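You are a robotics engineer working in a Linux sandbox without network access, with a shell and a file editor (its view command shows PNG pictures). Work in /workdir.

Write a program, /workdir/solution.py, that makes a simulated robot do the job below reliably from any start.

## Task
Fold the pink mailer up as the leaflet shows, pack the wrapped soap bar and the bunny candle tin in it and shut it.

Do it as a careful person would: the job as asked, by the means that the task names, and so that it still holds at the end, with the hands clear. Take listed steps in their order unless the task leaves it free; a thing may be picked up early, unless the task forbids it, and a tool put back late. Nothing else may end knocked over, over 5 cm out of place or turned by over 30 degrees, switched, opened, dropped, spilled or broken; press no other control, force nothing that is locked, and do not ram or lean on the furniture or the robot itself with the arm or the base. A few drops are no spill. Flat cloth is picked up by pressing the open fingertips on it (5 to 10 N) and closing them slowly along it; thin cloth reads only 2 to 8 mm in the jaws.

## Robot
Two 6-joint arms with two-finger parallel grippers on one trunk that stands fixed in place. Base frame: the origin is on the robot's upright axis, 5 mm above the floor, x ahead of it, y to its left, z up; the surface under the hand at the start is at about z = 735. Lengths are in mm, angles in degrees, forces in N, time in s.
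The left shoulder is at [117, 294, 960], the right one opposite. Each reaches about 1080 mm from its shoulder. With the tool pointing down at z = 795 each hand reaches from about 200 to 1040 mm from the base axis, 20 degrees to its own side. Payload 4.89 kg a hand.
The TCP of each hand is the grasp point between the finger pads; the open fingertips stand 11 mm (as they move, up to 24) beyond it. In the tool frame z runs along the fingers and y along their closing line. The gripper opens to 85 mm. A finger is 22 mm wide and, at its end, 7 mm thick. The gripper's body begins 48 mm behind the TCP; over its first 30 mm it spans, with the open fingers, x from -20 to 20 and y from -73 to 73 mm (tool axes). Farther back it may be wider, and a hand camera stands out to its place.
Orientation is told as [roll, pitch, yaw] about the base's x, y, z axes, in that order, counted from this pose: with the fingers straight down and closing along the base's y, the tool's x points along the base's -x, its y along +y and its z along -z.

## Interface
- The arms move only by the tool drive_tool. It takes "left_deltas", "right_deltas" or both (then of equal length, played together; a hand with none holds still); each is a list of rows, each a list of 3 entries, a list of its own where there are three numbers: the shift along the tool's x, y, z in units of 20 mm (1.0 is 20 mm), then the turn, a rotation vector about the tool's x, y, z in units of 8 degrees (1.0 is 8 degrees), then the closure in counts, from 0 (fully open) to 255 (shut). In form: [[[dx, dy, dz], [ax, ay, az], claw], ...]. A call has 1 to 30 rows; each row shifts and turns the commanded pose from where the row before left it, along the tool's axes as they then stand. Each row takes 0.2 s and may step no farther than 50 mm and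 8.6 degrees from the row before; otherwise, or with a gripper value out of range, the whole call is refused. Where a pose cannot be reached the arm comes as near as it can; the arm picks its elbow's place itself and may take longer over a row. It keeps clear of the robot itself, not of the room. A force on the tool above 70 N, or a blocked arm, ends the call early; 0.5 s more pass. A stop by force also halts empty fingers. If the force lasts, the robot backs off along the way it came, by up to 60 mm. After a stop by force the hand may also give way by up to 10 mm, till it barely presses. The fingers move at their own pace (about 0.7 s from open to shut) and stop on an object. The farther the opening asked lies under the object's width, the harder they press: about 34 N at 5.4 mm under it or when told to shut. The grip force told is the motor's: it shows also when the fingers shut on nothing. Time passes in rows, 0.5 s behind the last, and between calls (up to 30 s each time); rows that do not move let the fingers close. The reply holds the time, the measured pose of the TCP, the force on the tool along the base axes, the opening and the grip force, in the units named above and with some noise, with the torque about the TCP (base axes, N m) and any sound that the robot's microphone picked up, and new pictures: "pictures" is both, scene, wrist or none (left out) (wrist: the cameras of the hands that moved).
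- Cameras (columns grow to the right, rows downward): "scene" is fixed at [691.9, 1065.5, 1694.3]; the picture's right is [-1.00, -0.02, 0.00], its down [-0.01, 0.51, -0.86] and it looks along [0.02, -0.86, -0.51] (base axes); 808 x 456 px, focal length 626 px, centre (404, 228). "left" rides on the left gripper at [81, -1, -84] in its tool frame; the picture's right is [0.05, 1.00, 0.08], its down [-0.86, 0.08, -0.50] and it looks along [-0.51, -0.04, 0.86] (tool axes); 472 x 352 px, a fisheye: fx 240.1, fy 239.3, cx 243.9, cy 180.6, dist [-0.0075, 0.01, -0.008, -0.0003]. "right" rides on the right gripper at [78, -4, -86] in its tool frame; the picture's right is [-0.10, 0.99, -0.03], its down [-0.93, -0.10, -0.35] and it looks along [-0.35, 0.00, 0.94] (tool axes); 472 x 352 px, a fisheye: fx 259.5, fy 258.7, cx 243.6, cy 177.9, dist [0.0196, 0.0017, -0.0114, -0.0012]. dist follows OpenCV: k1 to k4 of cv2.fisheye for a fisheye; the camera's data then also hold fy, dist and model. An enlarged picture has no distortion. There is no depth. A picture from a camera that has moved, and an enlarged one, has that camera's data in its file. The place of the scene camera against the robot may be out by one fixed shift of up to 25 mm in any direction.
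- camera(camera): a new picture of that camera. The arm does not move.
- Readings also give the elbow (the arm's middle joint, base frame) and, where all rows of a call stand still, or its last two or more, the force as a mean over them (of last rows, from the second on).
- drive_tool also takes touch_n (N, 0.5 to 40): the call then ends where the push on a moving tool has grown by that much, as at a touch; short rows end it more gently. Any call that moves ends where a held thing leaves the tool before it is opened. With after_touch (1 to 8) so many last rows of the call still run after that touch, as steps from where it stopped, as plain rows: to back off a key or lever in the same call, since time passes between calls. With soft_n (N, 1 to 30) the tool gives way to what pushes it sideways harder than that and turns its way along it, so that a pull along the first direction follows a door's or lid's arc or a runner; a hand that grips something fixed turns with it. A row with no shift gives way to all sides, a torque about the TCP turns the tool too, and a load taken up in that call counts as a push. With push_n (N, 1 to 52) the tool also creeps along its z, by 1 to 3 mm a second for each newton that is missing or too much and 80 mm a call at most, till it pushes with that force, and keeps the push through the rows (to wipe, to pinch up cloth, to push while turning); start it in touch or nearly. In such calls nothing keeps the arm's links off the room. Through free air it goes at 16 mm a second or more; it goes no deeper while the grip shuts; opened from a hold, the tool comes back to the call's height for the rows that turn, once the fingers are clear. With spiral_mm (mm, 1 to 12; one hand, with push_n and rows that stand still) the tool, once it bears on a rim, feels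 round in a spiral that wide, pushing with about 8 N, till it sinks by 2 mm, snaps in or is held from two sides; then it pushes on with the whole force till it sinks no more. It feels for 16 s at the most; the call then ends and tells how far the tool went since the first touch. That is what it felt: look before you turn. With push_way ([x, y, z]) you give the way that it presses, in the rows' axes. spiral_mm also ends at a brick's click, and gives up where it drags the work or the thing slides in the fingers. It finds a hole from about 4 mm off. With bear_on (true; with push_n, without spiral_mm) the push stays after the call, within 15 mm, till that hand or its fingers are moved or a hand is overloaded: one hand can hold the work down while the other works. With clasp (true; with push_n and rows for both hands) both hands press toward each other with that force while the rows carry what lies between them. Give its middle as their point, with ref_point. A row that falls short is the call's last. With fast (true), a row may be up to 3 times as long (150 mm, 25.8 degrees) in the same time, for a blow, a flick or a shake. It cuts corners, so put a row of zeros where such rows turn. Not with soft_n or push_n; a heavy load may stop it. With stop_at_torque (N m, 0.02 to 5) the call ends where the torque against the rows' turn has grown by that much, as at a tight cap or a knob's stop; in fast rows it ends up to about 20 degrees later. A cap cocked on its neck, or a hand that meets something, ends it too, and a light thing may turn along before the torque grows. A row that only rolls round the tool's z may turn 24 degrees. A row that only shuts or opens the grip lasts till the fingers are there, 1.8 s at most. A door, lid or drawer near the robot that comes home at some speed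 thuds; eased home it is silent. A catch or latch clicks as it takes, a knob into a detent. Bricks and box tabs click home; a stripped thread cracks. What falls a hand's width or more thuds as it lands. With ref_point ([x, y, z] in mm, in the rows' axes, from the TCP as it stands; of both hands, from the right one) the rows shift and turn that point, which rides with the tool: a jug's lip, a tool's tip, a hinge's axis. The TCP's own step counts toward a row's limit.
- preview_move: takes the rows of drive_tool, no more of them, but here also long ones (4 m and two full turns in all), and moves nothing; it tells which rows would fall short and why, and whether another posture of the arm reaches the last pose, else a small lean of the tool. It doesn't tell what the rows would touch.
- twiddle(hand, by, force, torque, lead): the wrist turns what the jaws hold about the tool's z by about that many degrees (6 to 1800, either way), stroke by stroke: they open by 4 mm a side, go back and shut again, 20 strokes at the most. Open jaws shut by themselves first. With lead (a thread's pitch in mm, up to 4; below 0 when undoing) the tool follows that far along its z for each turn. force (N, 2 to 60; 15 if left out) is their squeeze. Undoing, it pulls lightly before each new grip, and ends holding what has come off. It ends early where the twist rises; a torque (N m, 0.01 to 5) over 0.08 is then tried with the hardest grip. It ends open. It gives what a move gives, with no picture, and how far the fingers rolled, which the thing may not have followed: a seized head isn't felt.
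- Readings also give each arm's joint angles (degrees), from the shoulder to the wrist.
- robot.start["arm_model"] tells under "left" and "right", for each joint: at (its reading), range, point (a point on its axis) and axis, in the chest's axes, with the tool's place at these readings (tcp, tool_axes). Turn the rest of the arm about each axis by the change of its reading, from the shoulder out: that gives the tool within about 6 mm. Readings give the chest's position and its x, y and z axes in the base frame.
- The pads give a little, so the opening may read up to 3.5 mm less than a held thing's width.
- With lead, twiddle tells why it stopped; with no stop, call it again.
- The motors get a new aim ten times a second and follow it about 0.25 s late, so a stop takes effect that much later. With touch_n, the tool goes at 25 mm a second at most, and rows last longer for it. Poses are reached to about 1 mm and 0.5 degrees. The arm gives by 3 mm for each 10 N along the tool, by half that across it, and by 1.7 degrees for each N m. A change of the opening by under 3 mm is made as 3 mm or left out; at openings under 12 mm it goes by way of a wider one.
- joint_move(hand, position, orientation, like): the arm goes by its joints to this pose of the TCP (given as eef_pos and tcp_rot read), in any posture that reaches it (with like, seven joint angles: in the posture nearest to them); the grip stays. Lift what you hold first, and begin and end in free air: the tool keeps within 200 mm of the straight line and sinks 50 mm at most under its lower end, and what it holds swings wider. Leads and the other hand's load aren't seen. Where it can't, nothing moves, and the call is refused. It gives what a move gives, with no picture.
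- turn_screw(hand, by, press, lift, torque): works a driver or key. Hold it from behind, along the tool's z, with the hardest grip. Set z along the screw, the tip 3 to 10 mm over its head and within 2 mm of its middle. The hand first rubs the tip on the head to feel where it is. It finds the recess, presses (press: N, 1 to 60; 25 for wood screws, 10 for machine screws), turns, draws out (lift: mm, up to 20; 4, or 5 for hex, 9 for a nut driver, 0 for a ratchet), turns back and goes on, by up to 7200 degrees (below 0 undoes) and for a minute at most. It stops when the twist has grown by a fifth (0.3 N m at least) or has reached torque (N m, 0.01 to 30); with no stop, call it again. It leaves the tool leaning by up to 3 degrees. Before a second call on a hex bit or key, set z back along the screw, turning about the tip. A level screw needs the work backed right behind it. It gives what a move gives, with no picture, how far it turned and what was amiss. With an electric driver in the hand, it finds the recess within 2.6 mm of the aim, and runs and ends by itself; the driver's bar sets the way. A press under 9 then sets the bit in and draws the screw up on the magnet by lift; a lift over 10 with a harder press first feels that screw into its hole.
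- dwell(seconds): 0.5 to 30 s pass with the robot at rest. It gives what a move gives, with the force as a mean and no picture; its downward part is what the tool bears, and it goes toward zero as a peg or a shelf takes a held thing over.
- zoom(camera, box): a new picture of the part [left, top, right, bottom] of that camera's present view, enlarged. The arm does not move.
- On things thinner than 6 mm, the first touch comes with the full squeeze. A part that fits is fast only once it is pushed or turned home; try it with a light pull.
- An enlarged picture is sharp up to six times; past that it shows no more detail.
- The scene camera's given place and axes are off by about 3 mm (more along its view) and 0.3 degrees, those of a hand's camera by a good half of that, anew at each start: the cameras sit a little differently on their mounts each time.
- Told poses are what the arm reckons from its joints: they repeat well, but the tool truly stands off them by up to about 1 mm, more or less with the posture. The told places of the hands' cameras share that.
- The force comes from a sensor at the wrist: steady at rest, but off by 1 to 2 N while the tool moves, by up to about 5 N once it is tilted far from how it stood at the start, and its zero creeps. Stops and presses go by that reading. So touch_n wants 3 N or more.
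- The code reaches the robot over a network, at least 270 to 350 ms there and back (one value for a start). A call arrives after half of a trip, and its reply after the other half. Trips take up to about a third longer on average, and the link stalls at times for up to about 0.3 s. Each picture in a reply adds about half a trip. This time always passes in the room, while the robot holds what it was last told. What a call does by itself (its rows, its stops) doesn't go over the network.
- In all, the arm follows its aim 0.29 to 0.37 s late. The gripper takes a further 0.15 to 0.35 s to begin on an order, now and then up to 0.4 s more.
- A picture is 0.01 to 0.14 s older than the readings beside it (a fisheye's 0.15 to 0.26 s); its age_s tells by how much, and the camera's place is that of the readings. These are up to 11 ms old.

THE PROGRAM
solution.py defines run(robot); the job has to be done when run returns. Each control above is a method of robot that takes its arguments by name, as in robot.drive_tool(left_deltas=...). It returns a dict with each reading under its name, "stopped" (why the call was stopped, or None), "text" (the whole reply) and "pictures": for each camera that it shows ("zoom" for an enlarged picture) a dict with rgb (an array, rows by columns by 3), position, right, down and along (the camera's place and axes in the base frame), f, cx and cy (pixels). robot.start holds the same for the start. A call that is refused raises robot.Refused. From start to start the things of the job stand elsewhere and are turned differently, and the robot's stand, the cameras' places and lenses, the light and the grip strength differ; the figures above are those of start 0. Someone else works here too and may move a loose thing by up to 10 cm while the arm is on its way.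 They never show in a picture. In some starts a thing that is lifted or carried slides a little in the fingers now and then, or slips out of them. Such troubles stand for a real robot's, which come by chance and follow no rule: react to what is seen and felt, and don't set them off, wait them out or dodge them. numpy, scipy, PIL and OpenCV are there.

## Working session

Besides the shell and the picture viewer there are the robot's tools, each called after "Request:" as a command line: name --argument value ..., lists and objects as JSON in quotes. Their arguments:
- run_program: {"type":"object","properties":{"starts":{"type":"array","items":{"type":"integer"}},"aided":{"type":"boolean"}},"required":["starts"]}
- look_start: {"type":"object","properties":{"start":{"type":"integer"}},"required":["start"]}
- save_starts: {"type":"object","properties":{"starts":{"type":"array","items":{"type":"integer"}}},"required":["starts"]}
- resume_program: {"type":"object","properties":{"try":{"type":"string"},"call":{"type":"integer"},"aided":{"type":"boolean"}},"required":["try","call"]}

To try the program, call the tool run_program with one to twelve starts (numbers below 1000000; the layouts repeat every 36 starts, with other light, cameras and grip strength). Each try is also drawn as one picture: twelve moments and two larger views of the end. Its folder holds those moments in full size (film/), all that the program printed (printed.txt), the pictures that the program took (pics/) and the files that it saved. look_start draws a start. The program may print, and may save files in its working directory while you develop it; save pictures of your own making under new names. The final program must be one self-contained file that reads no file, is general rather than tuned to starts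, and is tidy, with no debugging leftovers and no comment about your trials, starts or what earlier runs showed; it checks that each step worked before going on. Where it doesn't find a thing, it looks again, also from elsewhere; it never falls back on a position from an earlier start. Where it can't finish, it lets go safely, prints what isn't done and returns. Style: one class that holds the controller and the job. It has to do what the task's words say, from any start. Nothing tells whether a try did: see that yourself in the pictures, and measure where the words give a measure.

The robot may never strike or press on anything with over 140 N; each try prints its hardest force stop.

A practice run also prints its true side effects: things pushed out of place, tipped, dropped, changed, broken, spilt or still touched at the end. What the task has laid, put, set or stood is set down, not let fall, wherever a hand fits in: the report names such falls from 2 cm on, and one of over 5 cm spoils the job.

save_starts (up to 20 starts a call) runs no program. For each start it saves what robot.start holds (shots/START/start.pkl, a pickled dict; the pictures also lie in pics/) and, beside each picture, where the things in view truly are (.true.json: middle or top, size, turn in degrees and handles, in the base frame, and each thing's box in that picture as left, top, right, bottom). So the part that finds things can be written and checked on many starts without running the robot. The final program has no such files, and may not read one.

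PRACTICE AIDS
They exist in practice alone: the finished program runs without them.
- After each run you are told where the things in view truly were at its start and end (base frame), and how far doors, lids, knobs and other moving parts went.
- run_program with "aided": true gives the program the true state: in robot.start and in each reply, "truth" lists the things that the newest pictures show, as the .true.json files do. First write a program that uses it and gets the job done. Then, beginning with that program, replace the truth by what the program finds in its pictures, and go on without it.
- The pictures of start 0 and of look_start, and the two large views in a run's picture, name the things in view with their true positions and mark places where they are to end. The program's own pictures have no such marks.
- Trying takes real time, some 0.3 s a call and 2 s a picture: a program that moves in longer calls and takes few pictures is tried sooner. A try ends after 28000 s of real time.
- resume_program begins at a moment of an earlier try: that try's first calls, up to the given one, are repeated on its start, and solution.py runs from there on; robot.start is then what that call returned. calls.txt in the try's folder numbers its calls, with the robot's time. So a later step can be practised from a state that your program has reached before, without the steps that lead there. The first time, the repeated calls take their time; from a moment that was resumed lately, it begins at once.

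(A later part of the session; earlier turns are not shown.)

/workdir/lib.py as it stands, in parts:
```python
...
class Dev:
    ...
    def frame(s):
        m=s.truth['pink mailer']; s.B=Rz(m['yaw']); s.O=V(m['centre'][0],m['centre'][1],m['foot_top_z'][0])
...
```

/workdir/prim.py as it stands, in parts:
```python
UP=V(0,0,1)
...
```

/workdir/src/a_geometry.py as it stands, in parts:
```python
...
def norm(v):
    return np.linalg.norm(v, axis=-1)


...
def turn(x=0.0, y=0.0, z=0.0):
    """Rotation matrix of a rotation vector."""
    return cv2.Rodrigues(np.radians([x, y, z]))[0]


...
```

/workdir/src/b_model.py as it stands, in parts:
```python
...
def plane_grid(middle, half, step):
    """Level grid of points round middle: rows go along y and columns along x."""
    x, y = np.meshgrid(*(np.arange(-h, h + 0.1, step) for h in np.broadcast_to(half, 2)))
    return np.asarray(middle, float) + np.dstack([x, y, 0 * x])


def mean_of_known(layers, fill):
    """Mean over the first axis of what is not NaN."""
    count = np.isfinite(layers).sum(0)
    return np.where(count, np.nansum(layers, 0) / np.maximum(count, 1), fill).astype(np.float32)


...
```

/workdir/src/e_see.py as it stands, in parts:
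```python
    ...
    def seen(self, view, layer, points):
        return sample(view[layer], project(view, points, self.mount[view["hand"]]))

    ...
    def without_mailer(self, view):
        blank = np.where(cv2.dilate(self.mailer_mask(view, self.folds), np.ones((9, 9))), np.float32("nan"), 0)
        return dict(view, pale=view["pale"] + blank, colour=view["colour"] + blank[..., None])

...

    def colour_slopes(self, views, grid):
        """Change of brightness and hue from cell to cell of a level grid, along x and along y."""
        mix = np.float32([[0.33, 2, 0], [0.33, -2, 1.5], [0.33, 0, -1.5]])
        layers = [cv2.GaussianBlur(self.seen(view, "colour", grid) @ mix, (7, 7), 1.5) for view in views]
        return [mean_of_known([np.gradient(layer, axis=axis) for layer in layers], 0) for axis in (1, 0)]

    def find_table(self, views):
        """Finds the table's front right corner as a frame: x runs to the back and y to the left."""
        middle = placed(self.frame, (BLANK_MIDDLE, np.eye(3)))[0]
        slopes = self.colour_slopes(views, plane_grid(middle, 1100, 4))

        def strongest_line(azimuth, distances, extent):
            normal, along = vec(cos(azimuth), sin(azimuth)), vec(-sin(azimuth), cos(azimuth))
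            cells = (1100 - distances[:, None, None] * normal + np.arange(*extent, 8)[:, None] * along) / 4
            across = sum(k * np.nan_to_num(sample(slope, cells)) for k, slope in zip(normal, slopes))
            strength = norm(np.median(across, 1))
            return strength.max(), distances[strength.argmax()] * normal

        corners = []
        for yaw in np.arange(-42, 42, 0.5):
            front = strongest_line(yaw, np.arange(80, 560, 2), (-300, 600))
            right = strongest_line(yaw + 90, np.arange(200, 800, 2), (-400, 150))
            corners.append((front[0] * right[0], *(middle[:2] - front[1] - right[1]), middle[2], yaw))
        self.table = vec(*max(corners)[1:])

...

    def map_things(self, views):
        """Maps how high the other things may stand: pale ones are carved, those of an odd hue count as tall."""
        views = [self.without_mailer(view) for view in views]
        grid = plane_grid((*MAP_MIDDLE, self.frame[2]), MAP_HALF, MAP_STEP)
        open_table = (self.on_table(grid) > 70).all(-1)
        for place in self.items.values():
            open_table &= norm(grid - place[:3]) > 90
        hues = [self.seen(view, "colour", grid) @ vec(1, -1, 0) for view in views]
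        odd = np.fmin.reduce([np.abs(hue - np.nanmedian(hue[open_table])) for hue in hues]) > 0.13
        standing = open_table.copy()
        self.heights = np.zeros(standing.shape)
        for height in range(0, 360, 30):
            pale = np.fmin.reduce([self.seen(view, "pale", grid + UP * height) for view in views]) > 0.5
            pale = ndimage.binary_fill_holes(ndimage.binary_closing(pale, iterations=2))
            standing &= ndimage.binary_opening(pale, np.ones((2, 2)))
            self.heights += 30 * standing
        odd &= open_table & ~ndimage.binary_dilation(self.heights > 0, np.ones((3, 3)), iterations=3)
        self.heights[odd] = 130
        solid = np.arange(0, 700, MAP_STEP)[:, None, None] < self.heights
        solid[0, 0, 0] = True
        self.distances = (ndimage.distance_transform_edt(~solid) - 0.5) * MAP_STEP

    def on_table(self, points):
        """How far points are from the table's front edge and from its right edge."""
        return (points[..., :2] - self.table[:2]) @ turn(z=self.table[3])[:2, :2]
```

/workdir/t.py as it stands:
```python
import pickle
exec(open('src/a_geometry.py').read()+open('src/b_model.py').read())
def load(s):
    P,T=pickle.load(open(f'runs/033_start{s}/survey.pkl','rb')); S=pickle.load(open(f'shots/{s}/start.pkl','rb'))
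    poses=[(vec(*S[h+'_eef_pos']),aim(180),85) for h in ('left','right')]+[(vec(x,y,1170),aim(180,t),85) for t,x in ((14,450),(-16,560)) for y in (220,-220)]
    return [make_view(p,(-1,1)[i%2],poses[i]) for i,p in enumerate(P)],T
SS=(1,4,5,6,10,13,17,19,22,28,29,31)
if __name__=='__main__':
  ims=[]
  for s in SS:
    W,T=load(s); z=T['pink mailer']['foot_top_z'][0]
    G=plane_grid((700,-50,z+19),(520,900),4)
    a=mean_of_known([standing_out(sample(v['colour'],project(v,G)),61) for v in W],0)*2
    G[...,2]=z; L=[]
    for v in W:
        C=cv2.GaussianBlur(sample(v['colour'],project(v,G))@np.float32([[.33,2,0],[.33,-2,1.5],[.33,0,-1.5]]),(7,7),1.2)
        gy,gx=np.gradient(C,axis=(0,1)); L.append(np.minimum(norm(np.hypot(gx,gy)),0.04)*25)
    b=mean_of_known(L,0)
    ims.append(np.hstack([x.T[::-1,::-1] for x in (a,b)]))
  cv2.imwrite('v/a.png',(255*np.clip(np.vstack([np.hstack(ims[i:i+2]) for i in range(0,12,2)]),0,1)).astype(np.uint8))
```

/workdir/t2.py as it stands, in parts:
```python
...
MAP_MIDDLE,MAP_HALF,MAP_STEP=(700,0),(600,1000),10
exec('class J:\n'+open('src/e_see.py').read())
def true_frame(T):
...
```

View /workdir/v/a.png

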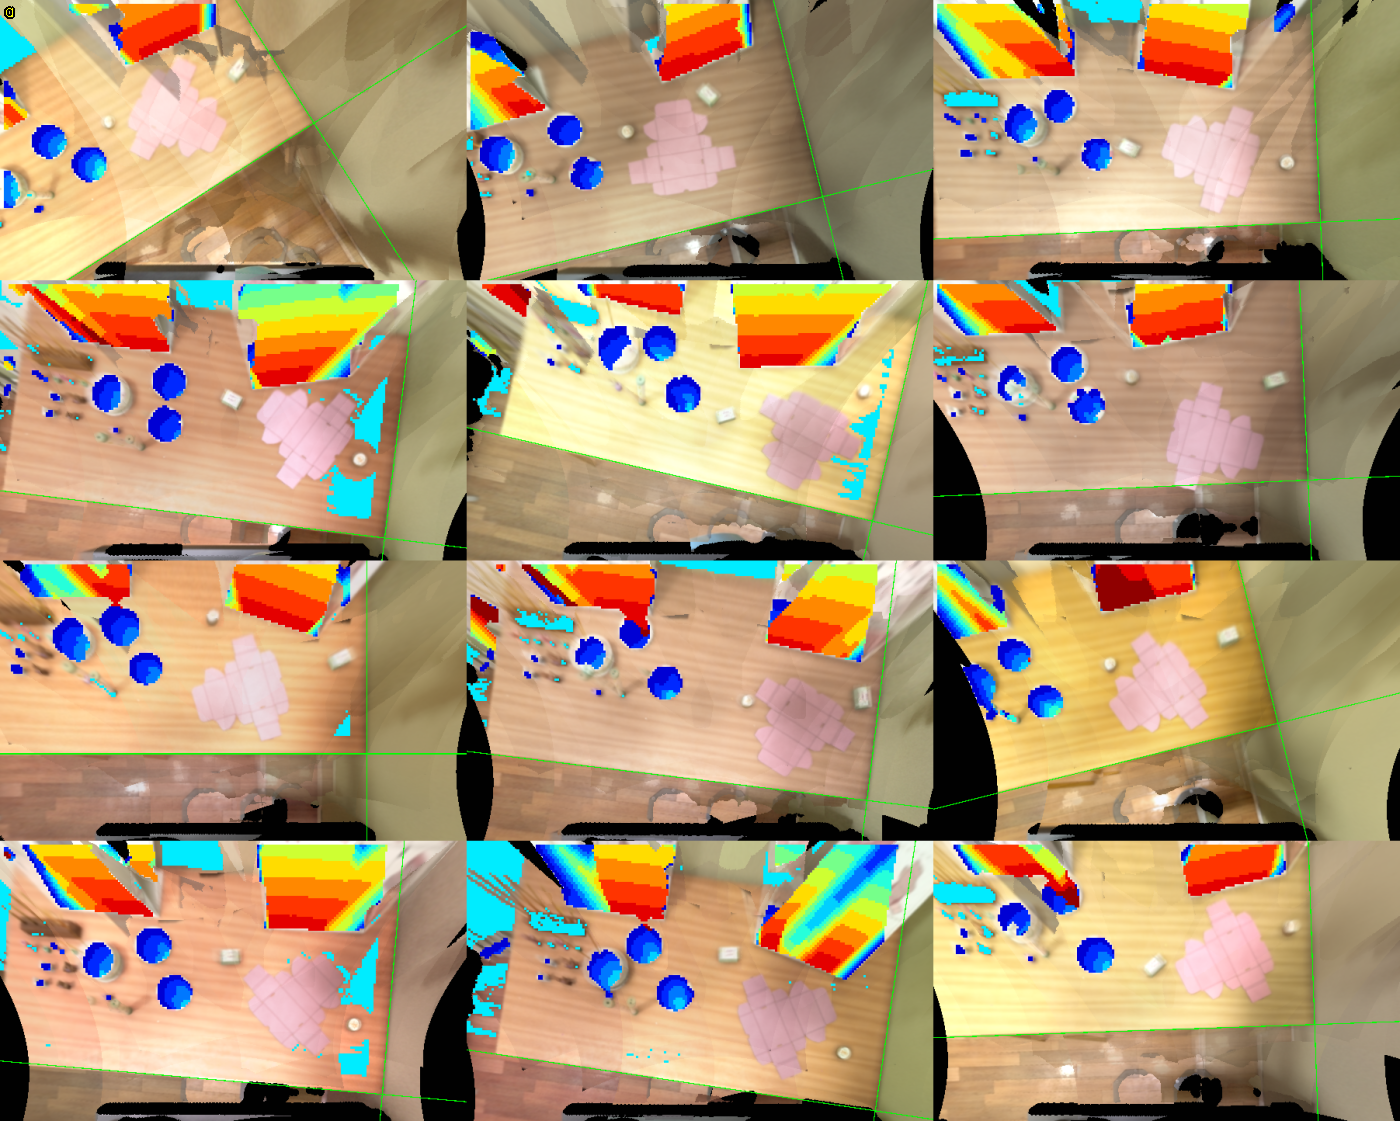

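```bash
cd /workdir && python3 - <<'E'
s=open('src/e_see.py').read()
a=s.index('    def map_things'); b=s.index('        solid = np.arange')
s=s[:a]+'''    def map_things(self, views):
        """Maps how high other things may stand: pale ones are carved, and the far table counts as cluttered."""
        views = [self.without_mailer(view) for view in views]
        grid = plane_grid((*MAP_MIDDLE, self.frame[2]), MAP_HALF, MAP_STEP)
        standing = (self.on_table(grid) > 70).all(-1)
        self.heights = 130.0 * standing * (norm(grid - self.blank_middle()) > 590)
        for place in self.items.values():
            standing &= norm(grid - place[:3]) > 60
        for height in range(0, 360, 30):
            pale = np.fmin.reduce([self.seen(view, "pale", grid + UP * height) for view in views]) > 0.5
            pale = ndimage.binary_fill_holes(ndimage.binary_closing(pale, iterations=2))
            standing &= ndimage.binary_opening(pale, np.ones((2, 2)))
            self.heights = np.maximum(self.heights, (height + 30) * standing)
'''+s[b:]
a=s.index('    def colour_slopes'); b=s.index('        def strongest_line')
s=s[:a]+'''    def find_table(self, views):
        """Finds the table's front right corner as a frame: x runs to the back and y to the left."""
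        middle = self.blank_middle()
        grid = plane_grid(middle, 1100, 4)
        mix = np.float32([[0.33, 2, 0], [0.33, -2, 1.5], [0.33, 0, -1.5]])
        layers = [cv2.GaussianBlur(self.seen(view, "colour", grid) @ mix, (9, 9), 2) for view in views]
        slopes = [mean_of_known([np.gradient(layer, axis=axis) for layer in layers], 0) for axis in (1, 0)]

'''+s[b:]
s+='''    def blank_middle(self):
        return self.frame[:3] + turn(z=self.frame[3]) @ BLANK_MIDDLE

'''
open('src/e_see.py','w').write(s)
E
python3 t2.py >/dev/null
grep -n "^#" runs/022_start4/log.txt | cut -c1-170 | head -24; grep "^#" runs/023_start4/log.txt | cut -c1-190 | head -24
```

```text
1:#4 t8 l err [-0.2  3.8 18.2] F [ 0.8 -1.2 39.5] op 0.0    @[0. 0. 1.] y-81 t0
2:#6 t14 r err [-0.8 -4.9  2.8] F [  1.4 -15.4  10.8] op 0.0    @[0. 0. 1.] y-81 t0
4:#7 t17 r err [ 0.2 -8.   1.9] F [  5.6 -24.9  10. ] op 0.0   fw=32.3 @[0.2 1.  1. ] y-80 t0
5:#8 t21 r err [-1.2 -2.   1.2] F [-0.4 -5.7  1.7] op 0.0   fw=58.2 @[0.2 1.  1. ] y-80 t0
6:#9 t24 r err [-1.2 -6.9  5.5] F [  2.2 -20.1  12.4] op 0.0   fw=147.1 lfe=-21.0 rfe=-21.0 @[0.2 1.  1. ] y-80 t0
7:#11 t34 r err [0.3 0.5 0.3] F [ 0.5 -0.2 -0.5] op 0.0   fw=89.0 lfe=-20.1 rfe=-20.1 @[0.2 1.  2. ] y-80 t0
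8:#13 t40 l err [-0.6  0.2  0.2] F [ 0.5  0.2 -2.7] op 0.0   fw=89.0 lfe=-20.1 rfe=-20.1 @[0.2 1.  1. ] y-80 t0
9:#13 t40 r err [0.2 0.6 0.5] F [ 0.2 -0.   0.1] op 44.7   fw=89.0 lfe=-20.1 rfe=-20.1 @[0.2 1.  1. ] y-80 t0
10:#14 t43 r err [0.  0.7 1. ] F [ 0.2 -0.2  1. ] op 2.9   fw=89.7 lfe=-20.1 rfe=-20.1 @[1.1 0.8 2. ] y-81 t0
11:#15 t45 r err [-0.4  0.9  0.6] F [ 0.4  0.4 -1.3] op 2.9   fw=75.1 lfe=-20.1 rfe=-20.1 @[ 1.  -0.2 35. ] y-81 t7
12:#16 t47 r err [-0.3  0.6  1. ] F [0.  0.4 0.7] op 2.9   fw=89.6 lfe=-20.1 rfe=-20.1 @[1.1 0.9 2. ] y-85 t0
13:#17 t49 r err [-0.2  0.4  0.9] F [0.3 0.2 0.7] op 49.9   fw=89.1 lfe=-20.1 rfe=-20.1 @[1.1 0.9 1. ] y-85 t0
14:#18 t52 r err [0.  0.6 1. ] F [-0.  -0.5 -0.2] op 0.0   fw=89.1 rfe=-20.1 @[1.1 0.9 1. ] y-85 t0
15:#21 t59 r err [-1.9  4.4 15.7] F [-0.9  0.5 33.1] op 0.0   fw=89.0 lfe=-20.1 rfe=-20.1 @[0. 0. 1.] y-85 t0
17:#22 t63 l err [-0.6 -0.5  0.5] F [-0.4 -0.6 -0.2] op 0.0   fw=89.0 lfe=-20.1 rfe=-20.1 @[0. 0. 1.] y-85 t0
18:#24 t67 l err [-0.4  4.8  3.3] F [ 1.3 11.9  3.7] op 0.0   fw=89.0 lfe=-20.1 rfe=-20.1 @[0. 0. 1.] y-85 t0
20:#25 t70 l err [-0.8  5.1  4.2] F [ 1.4 13.8  5.5] op 0.0   fw=89.0 lfe=-20.1 rfe=-20.1 tf=36.2 @[ 0.7 -3.1  1. ] y-85 t0
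21:#26 t74 l err [-0.5  1.7  2.2] F [-0.5  5.   1.6] op 0.0   fw=89.0 lfe=-20.1 l=2.0 rfe=-20.1 tf=59.3 @[ 0.7 -3.1  1. ] y-85 t0
22:#27 t75 l err [ 0.1 -0.5  0.5] F [ 0.2 -0.5  0.1] op 0.0   fw=89.0 lfe=-20.1 rfe=-20.1 tf=27.4 @[ 0.7 -3.1  1. ] y-85 t0
23:#28 t79 l err [-5.5  1.6  1.7] F [-10.4   3.5  -2.2] op 0.0   fw=88.9 lfe=-20.1 rfe=-20.1 tf=27.6 @[ 2.7 -3.3  1. ] y-86 t0
25:#31 t83 l err [-0.7 -0.2  0.1] F [ 0.7  0.7 -2.3] op 0.0   fw=88.9 lfe=-20.1 rfe=-20.1 tf=27.2 @[ 2.8 -2.3  1. ] y-87 t0
26:#32 t86 l err [-1.3 -0.4 -0.5] F [ 0.9  0.4 -1.8] op 0.0   fw=88.9 lfe=-20.1 rfe=-20.1 @[ 2.8 -2.3  1. ] y-87 t0
27:#33 t88 l err [-1.3  0.5  0.1] F [ 0.8 -0.3 -2.5] op 0.0   fw=88.9 lfe=-20.1 rfe=-20.1 tf=27.2 @[ 2.8 -2.3  1. ] y-87 t0
28:#37 t97 r err [-0.5  4.3 15.6] F [ 1.1 -1.6 35. ] op 0.0   fw=88.9 rfe=-20.1 tf=27.2 @[ 2.8 -2.3  1. ] y-87 t0
#1 t61 r err [-1.9  4.4 22.8] F [-1.  -2.8 49.1] op 0.0   fw=89.0 lfe=-20.1 rfe=-20.1 @[0. 0. 1.] y-85 t0
#2 t65 l err [-1.4  0.6  0.4] F [-0.1 -0.6  0.1] op 0.0   fw=89.0 lfe=-20.1 rfe=-20.1 @[0. 0. 1.] y-85 t0
#4 t69 l err [-0.8  5.   3. ] F [ 0.3 11.5  2.7] op 0.0   fw=89.0 lfe=-20.1 rfe=-20.1 @[0. 0. 1.] y-85 t0
#5 t72 l err [-1.   6.4  4.9] F [ 1.  13.9  6.1] op 0.0   fw=89.0 lfe=-20.1 rfe=-20.1 tf=37.5 @[-0.1 -1.   1. ] y-85 t0
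#6 t76 l err [-0.9  1.6  1.3] F [-0.5  3.5  1.6] op 0.0   fw=89.0 lfe=-20.1 rfe=-20.1 tf=74.9 @[-0.1 -1.   1. ] y-85 t0
#7 t77 l err [-0.6  0.4  0.3] F [-0.2 -0.7 -0.1] op 0.0   fw=89.0 lfe=-20.1 rfe=-20.1 tf=35.9 @[-0.1 -1.   1. ] y-85 t0
#9 t82 l err [-1.3  0.6 -0.3] F [-0.2  1.5 -2.4] op 0.0   fw=89.0 lfe=-20.1 rfe=-20.1 tf=36.1 @[0. 0. 1.] y-85 t0
#12 t85 l err [-1.3  0.4 -0.5] F [ 1.2  1.4 -3.8] op 0.0   bw=14.7 fw=89.0 lfe=-20.1 l=11.4 rfe=-20.1 tf=43.2 @[0.1 1.  1. ] y-85 t0
#13 t88 l err [-2.   4.3  3.1] F [ 2.  16.1  4.6] op 0.0   bw=92.6 fw=89.0 lfe=-20.1 l=9.8 rfe=-20.1 tf=38.9 @[0.1 1.  1. ] y-85 t0
#14 t90 l err [-1.4 -0.2 -0.1] F [ 1.   0.  -2.5] op 0.0   bw=41.4 fw=89.0 lfe=-20.1 rfe=-20.1 tf=36.3 @[0.1 1.  1. ] y-85 t0
#18 t99 r err [-0.8  4.5 15.4] F [ 0.9 -3.4 37.7] op 0.0   bw=41.2 fw=89.0 rfe=-20.1 tf=36.2 @[0.1 1.  1. ] y-85 t0
#19 t102 l err [-1.5  0.1 -0.6] F [ 0.7  1.  -1.3] op 0.0   fw=89.0 lfe=-20.1 l=10.0 rfe=-20.1 tf=37.5 @[0.1 1.  1. ] y-85 t0
#20 t105 l err [-1.6  5.   7.9] F [-2.   6.8 17.8] op 0.0   bw=146.7 fw=88.6 lbe=-21.4 lfe=-20.1 l=2.4 rbe=-21.4 rfe=-20.1 @[0.3 4.  1. ] y-86 t0
#23 t122 l err [ 0.2 -0.  -0.6] F [ 0.6 -0.5 -0.8] op 0.0   bw=89.1 fw=88.0 lbe=-16.2 l=4.6 rbe=-16.2 rfe=-20.1 @[0.3 4.  1. ] y-86 t0
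#24 t125 l err [-0.2  0.2 -0.4] F [ 0.6 -0.1 -1.8] op 0.0   bw=89.1 lbe=-16.2 rbe=-16.2 rfe=-20.1 @[0.3 4.  1. ] y-86 t0
#25 t128 l err [-12.9   3.3   6.8] F [-37.5   7.4  17.3] op 0.0   lbe=51.5 lfe=-20.1 liw=3.4 low=-18.7 lwt=10.6 rbe=-16.2 rfe=-20.1 row=4.8 @[ 2.7 -3.3  9. ] y-83 t5
#26 t131 l err [-1.1  0.  -0.2] F [-1.9 -1.3  0.7] op 0.0   bw=74.8 fw=88.0 lbe=154.4 lfe=-20.1 low=-2.3 l=3.7 rbe=-16.2 rfe=-20.1 @[ 3.6 -4.3  2. ] y-83 t1
#27 t132 l err [-1.1  0.1 -0.8] F [-1.5 -0.7  0.6] op 0.0   bw=72.1 fw=88.0 lbe=162.9 lfe=-20.1 low=-2.3 l=3.7 rbe=-16.2 rfe=-20.1 @[ 3.6 -4.3  2. ] y-83 t1
#28 t134 l err [-1.1 -0.6 -0.3] F [-1.2  0.6  0.9] op 0.0   bw=72.0 fw=88.0 lbe=86.4 lfe=-20.1 low=-2.7 l=3.7 rbe=-16.2 rfe=-20.1 @[ 3.6 -4.3  3. ] y-83 t1
#29 t136 l err [-3.4  0.6 20.7] F [-14.2 -11.1  58.1] op 0.0   fw=82.6 lbe=86.1 lfe=-7.1 low=3.1 rbe=-16.2 rfe=-20.1 riw=3.1 row=-7.4 rwt=2.4 @[ 3.6 -4.3  4. ] y-83 t2
#30 t138 l err [-4.  -3.2 -0. ] F [-10.5 -11.3   8.5] op 0.0   fw=129.9 lbe=86.1 lfe=10.5 low=-7.0 lwt=5.1 rbe=-15.1 rfe=-20.1 row=1.8 @[ 3.  10.8  4. ] y-88 t2
#31 t140 l err [-1.2 -0.4 -0.5] F [-0.8 -1.   0.9] op 0.0   bw=73.5 fw=120.3 lbe=86.0 rbe=-15.1 rfe=-20.1 @[ 3.5 16.8  1. ] y-90 t0
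#32 t142 l err [-1.1 -0.3 -0.8] F [-0.6 -1.3  1.4] op 0.0   bw=73.5 fw=109.9 lbe=86.0 rbe=-15.1 rfe=-20.1 @[ 3.5 16.8  1. ] y-90 t0
#33 t144 l err [-1.2  0.1 -0.8] F [ 0.5 -0.1 -0.1] op 0.0   fw=89.6 lbe=86.0 rbe=-15.1 rfe=-20.1 @[ 3.5 16.8  1. ] y-90 t0
```

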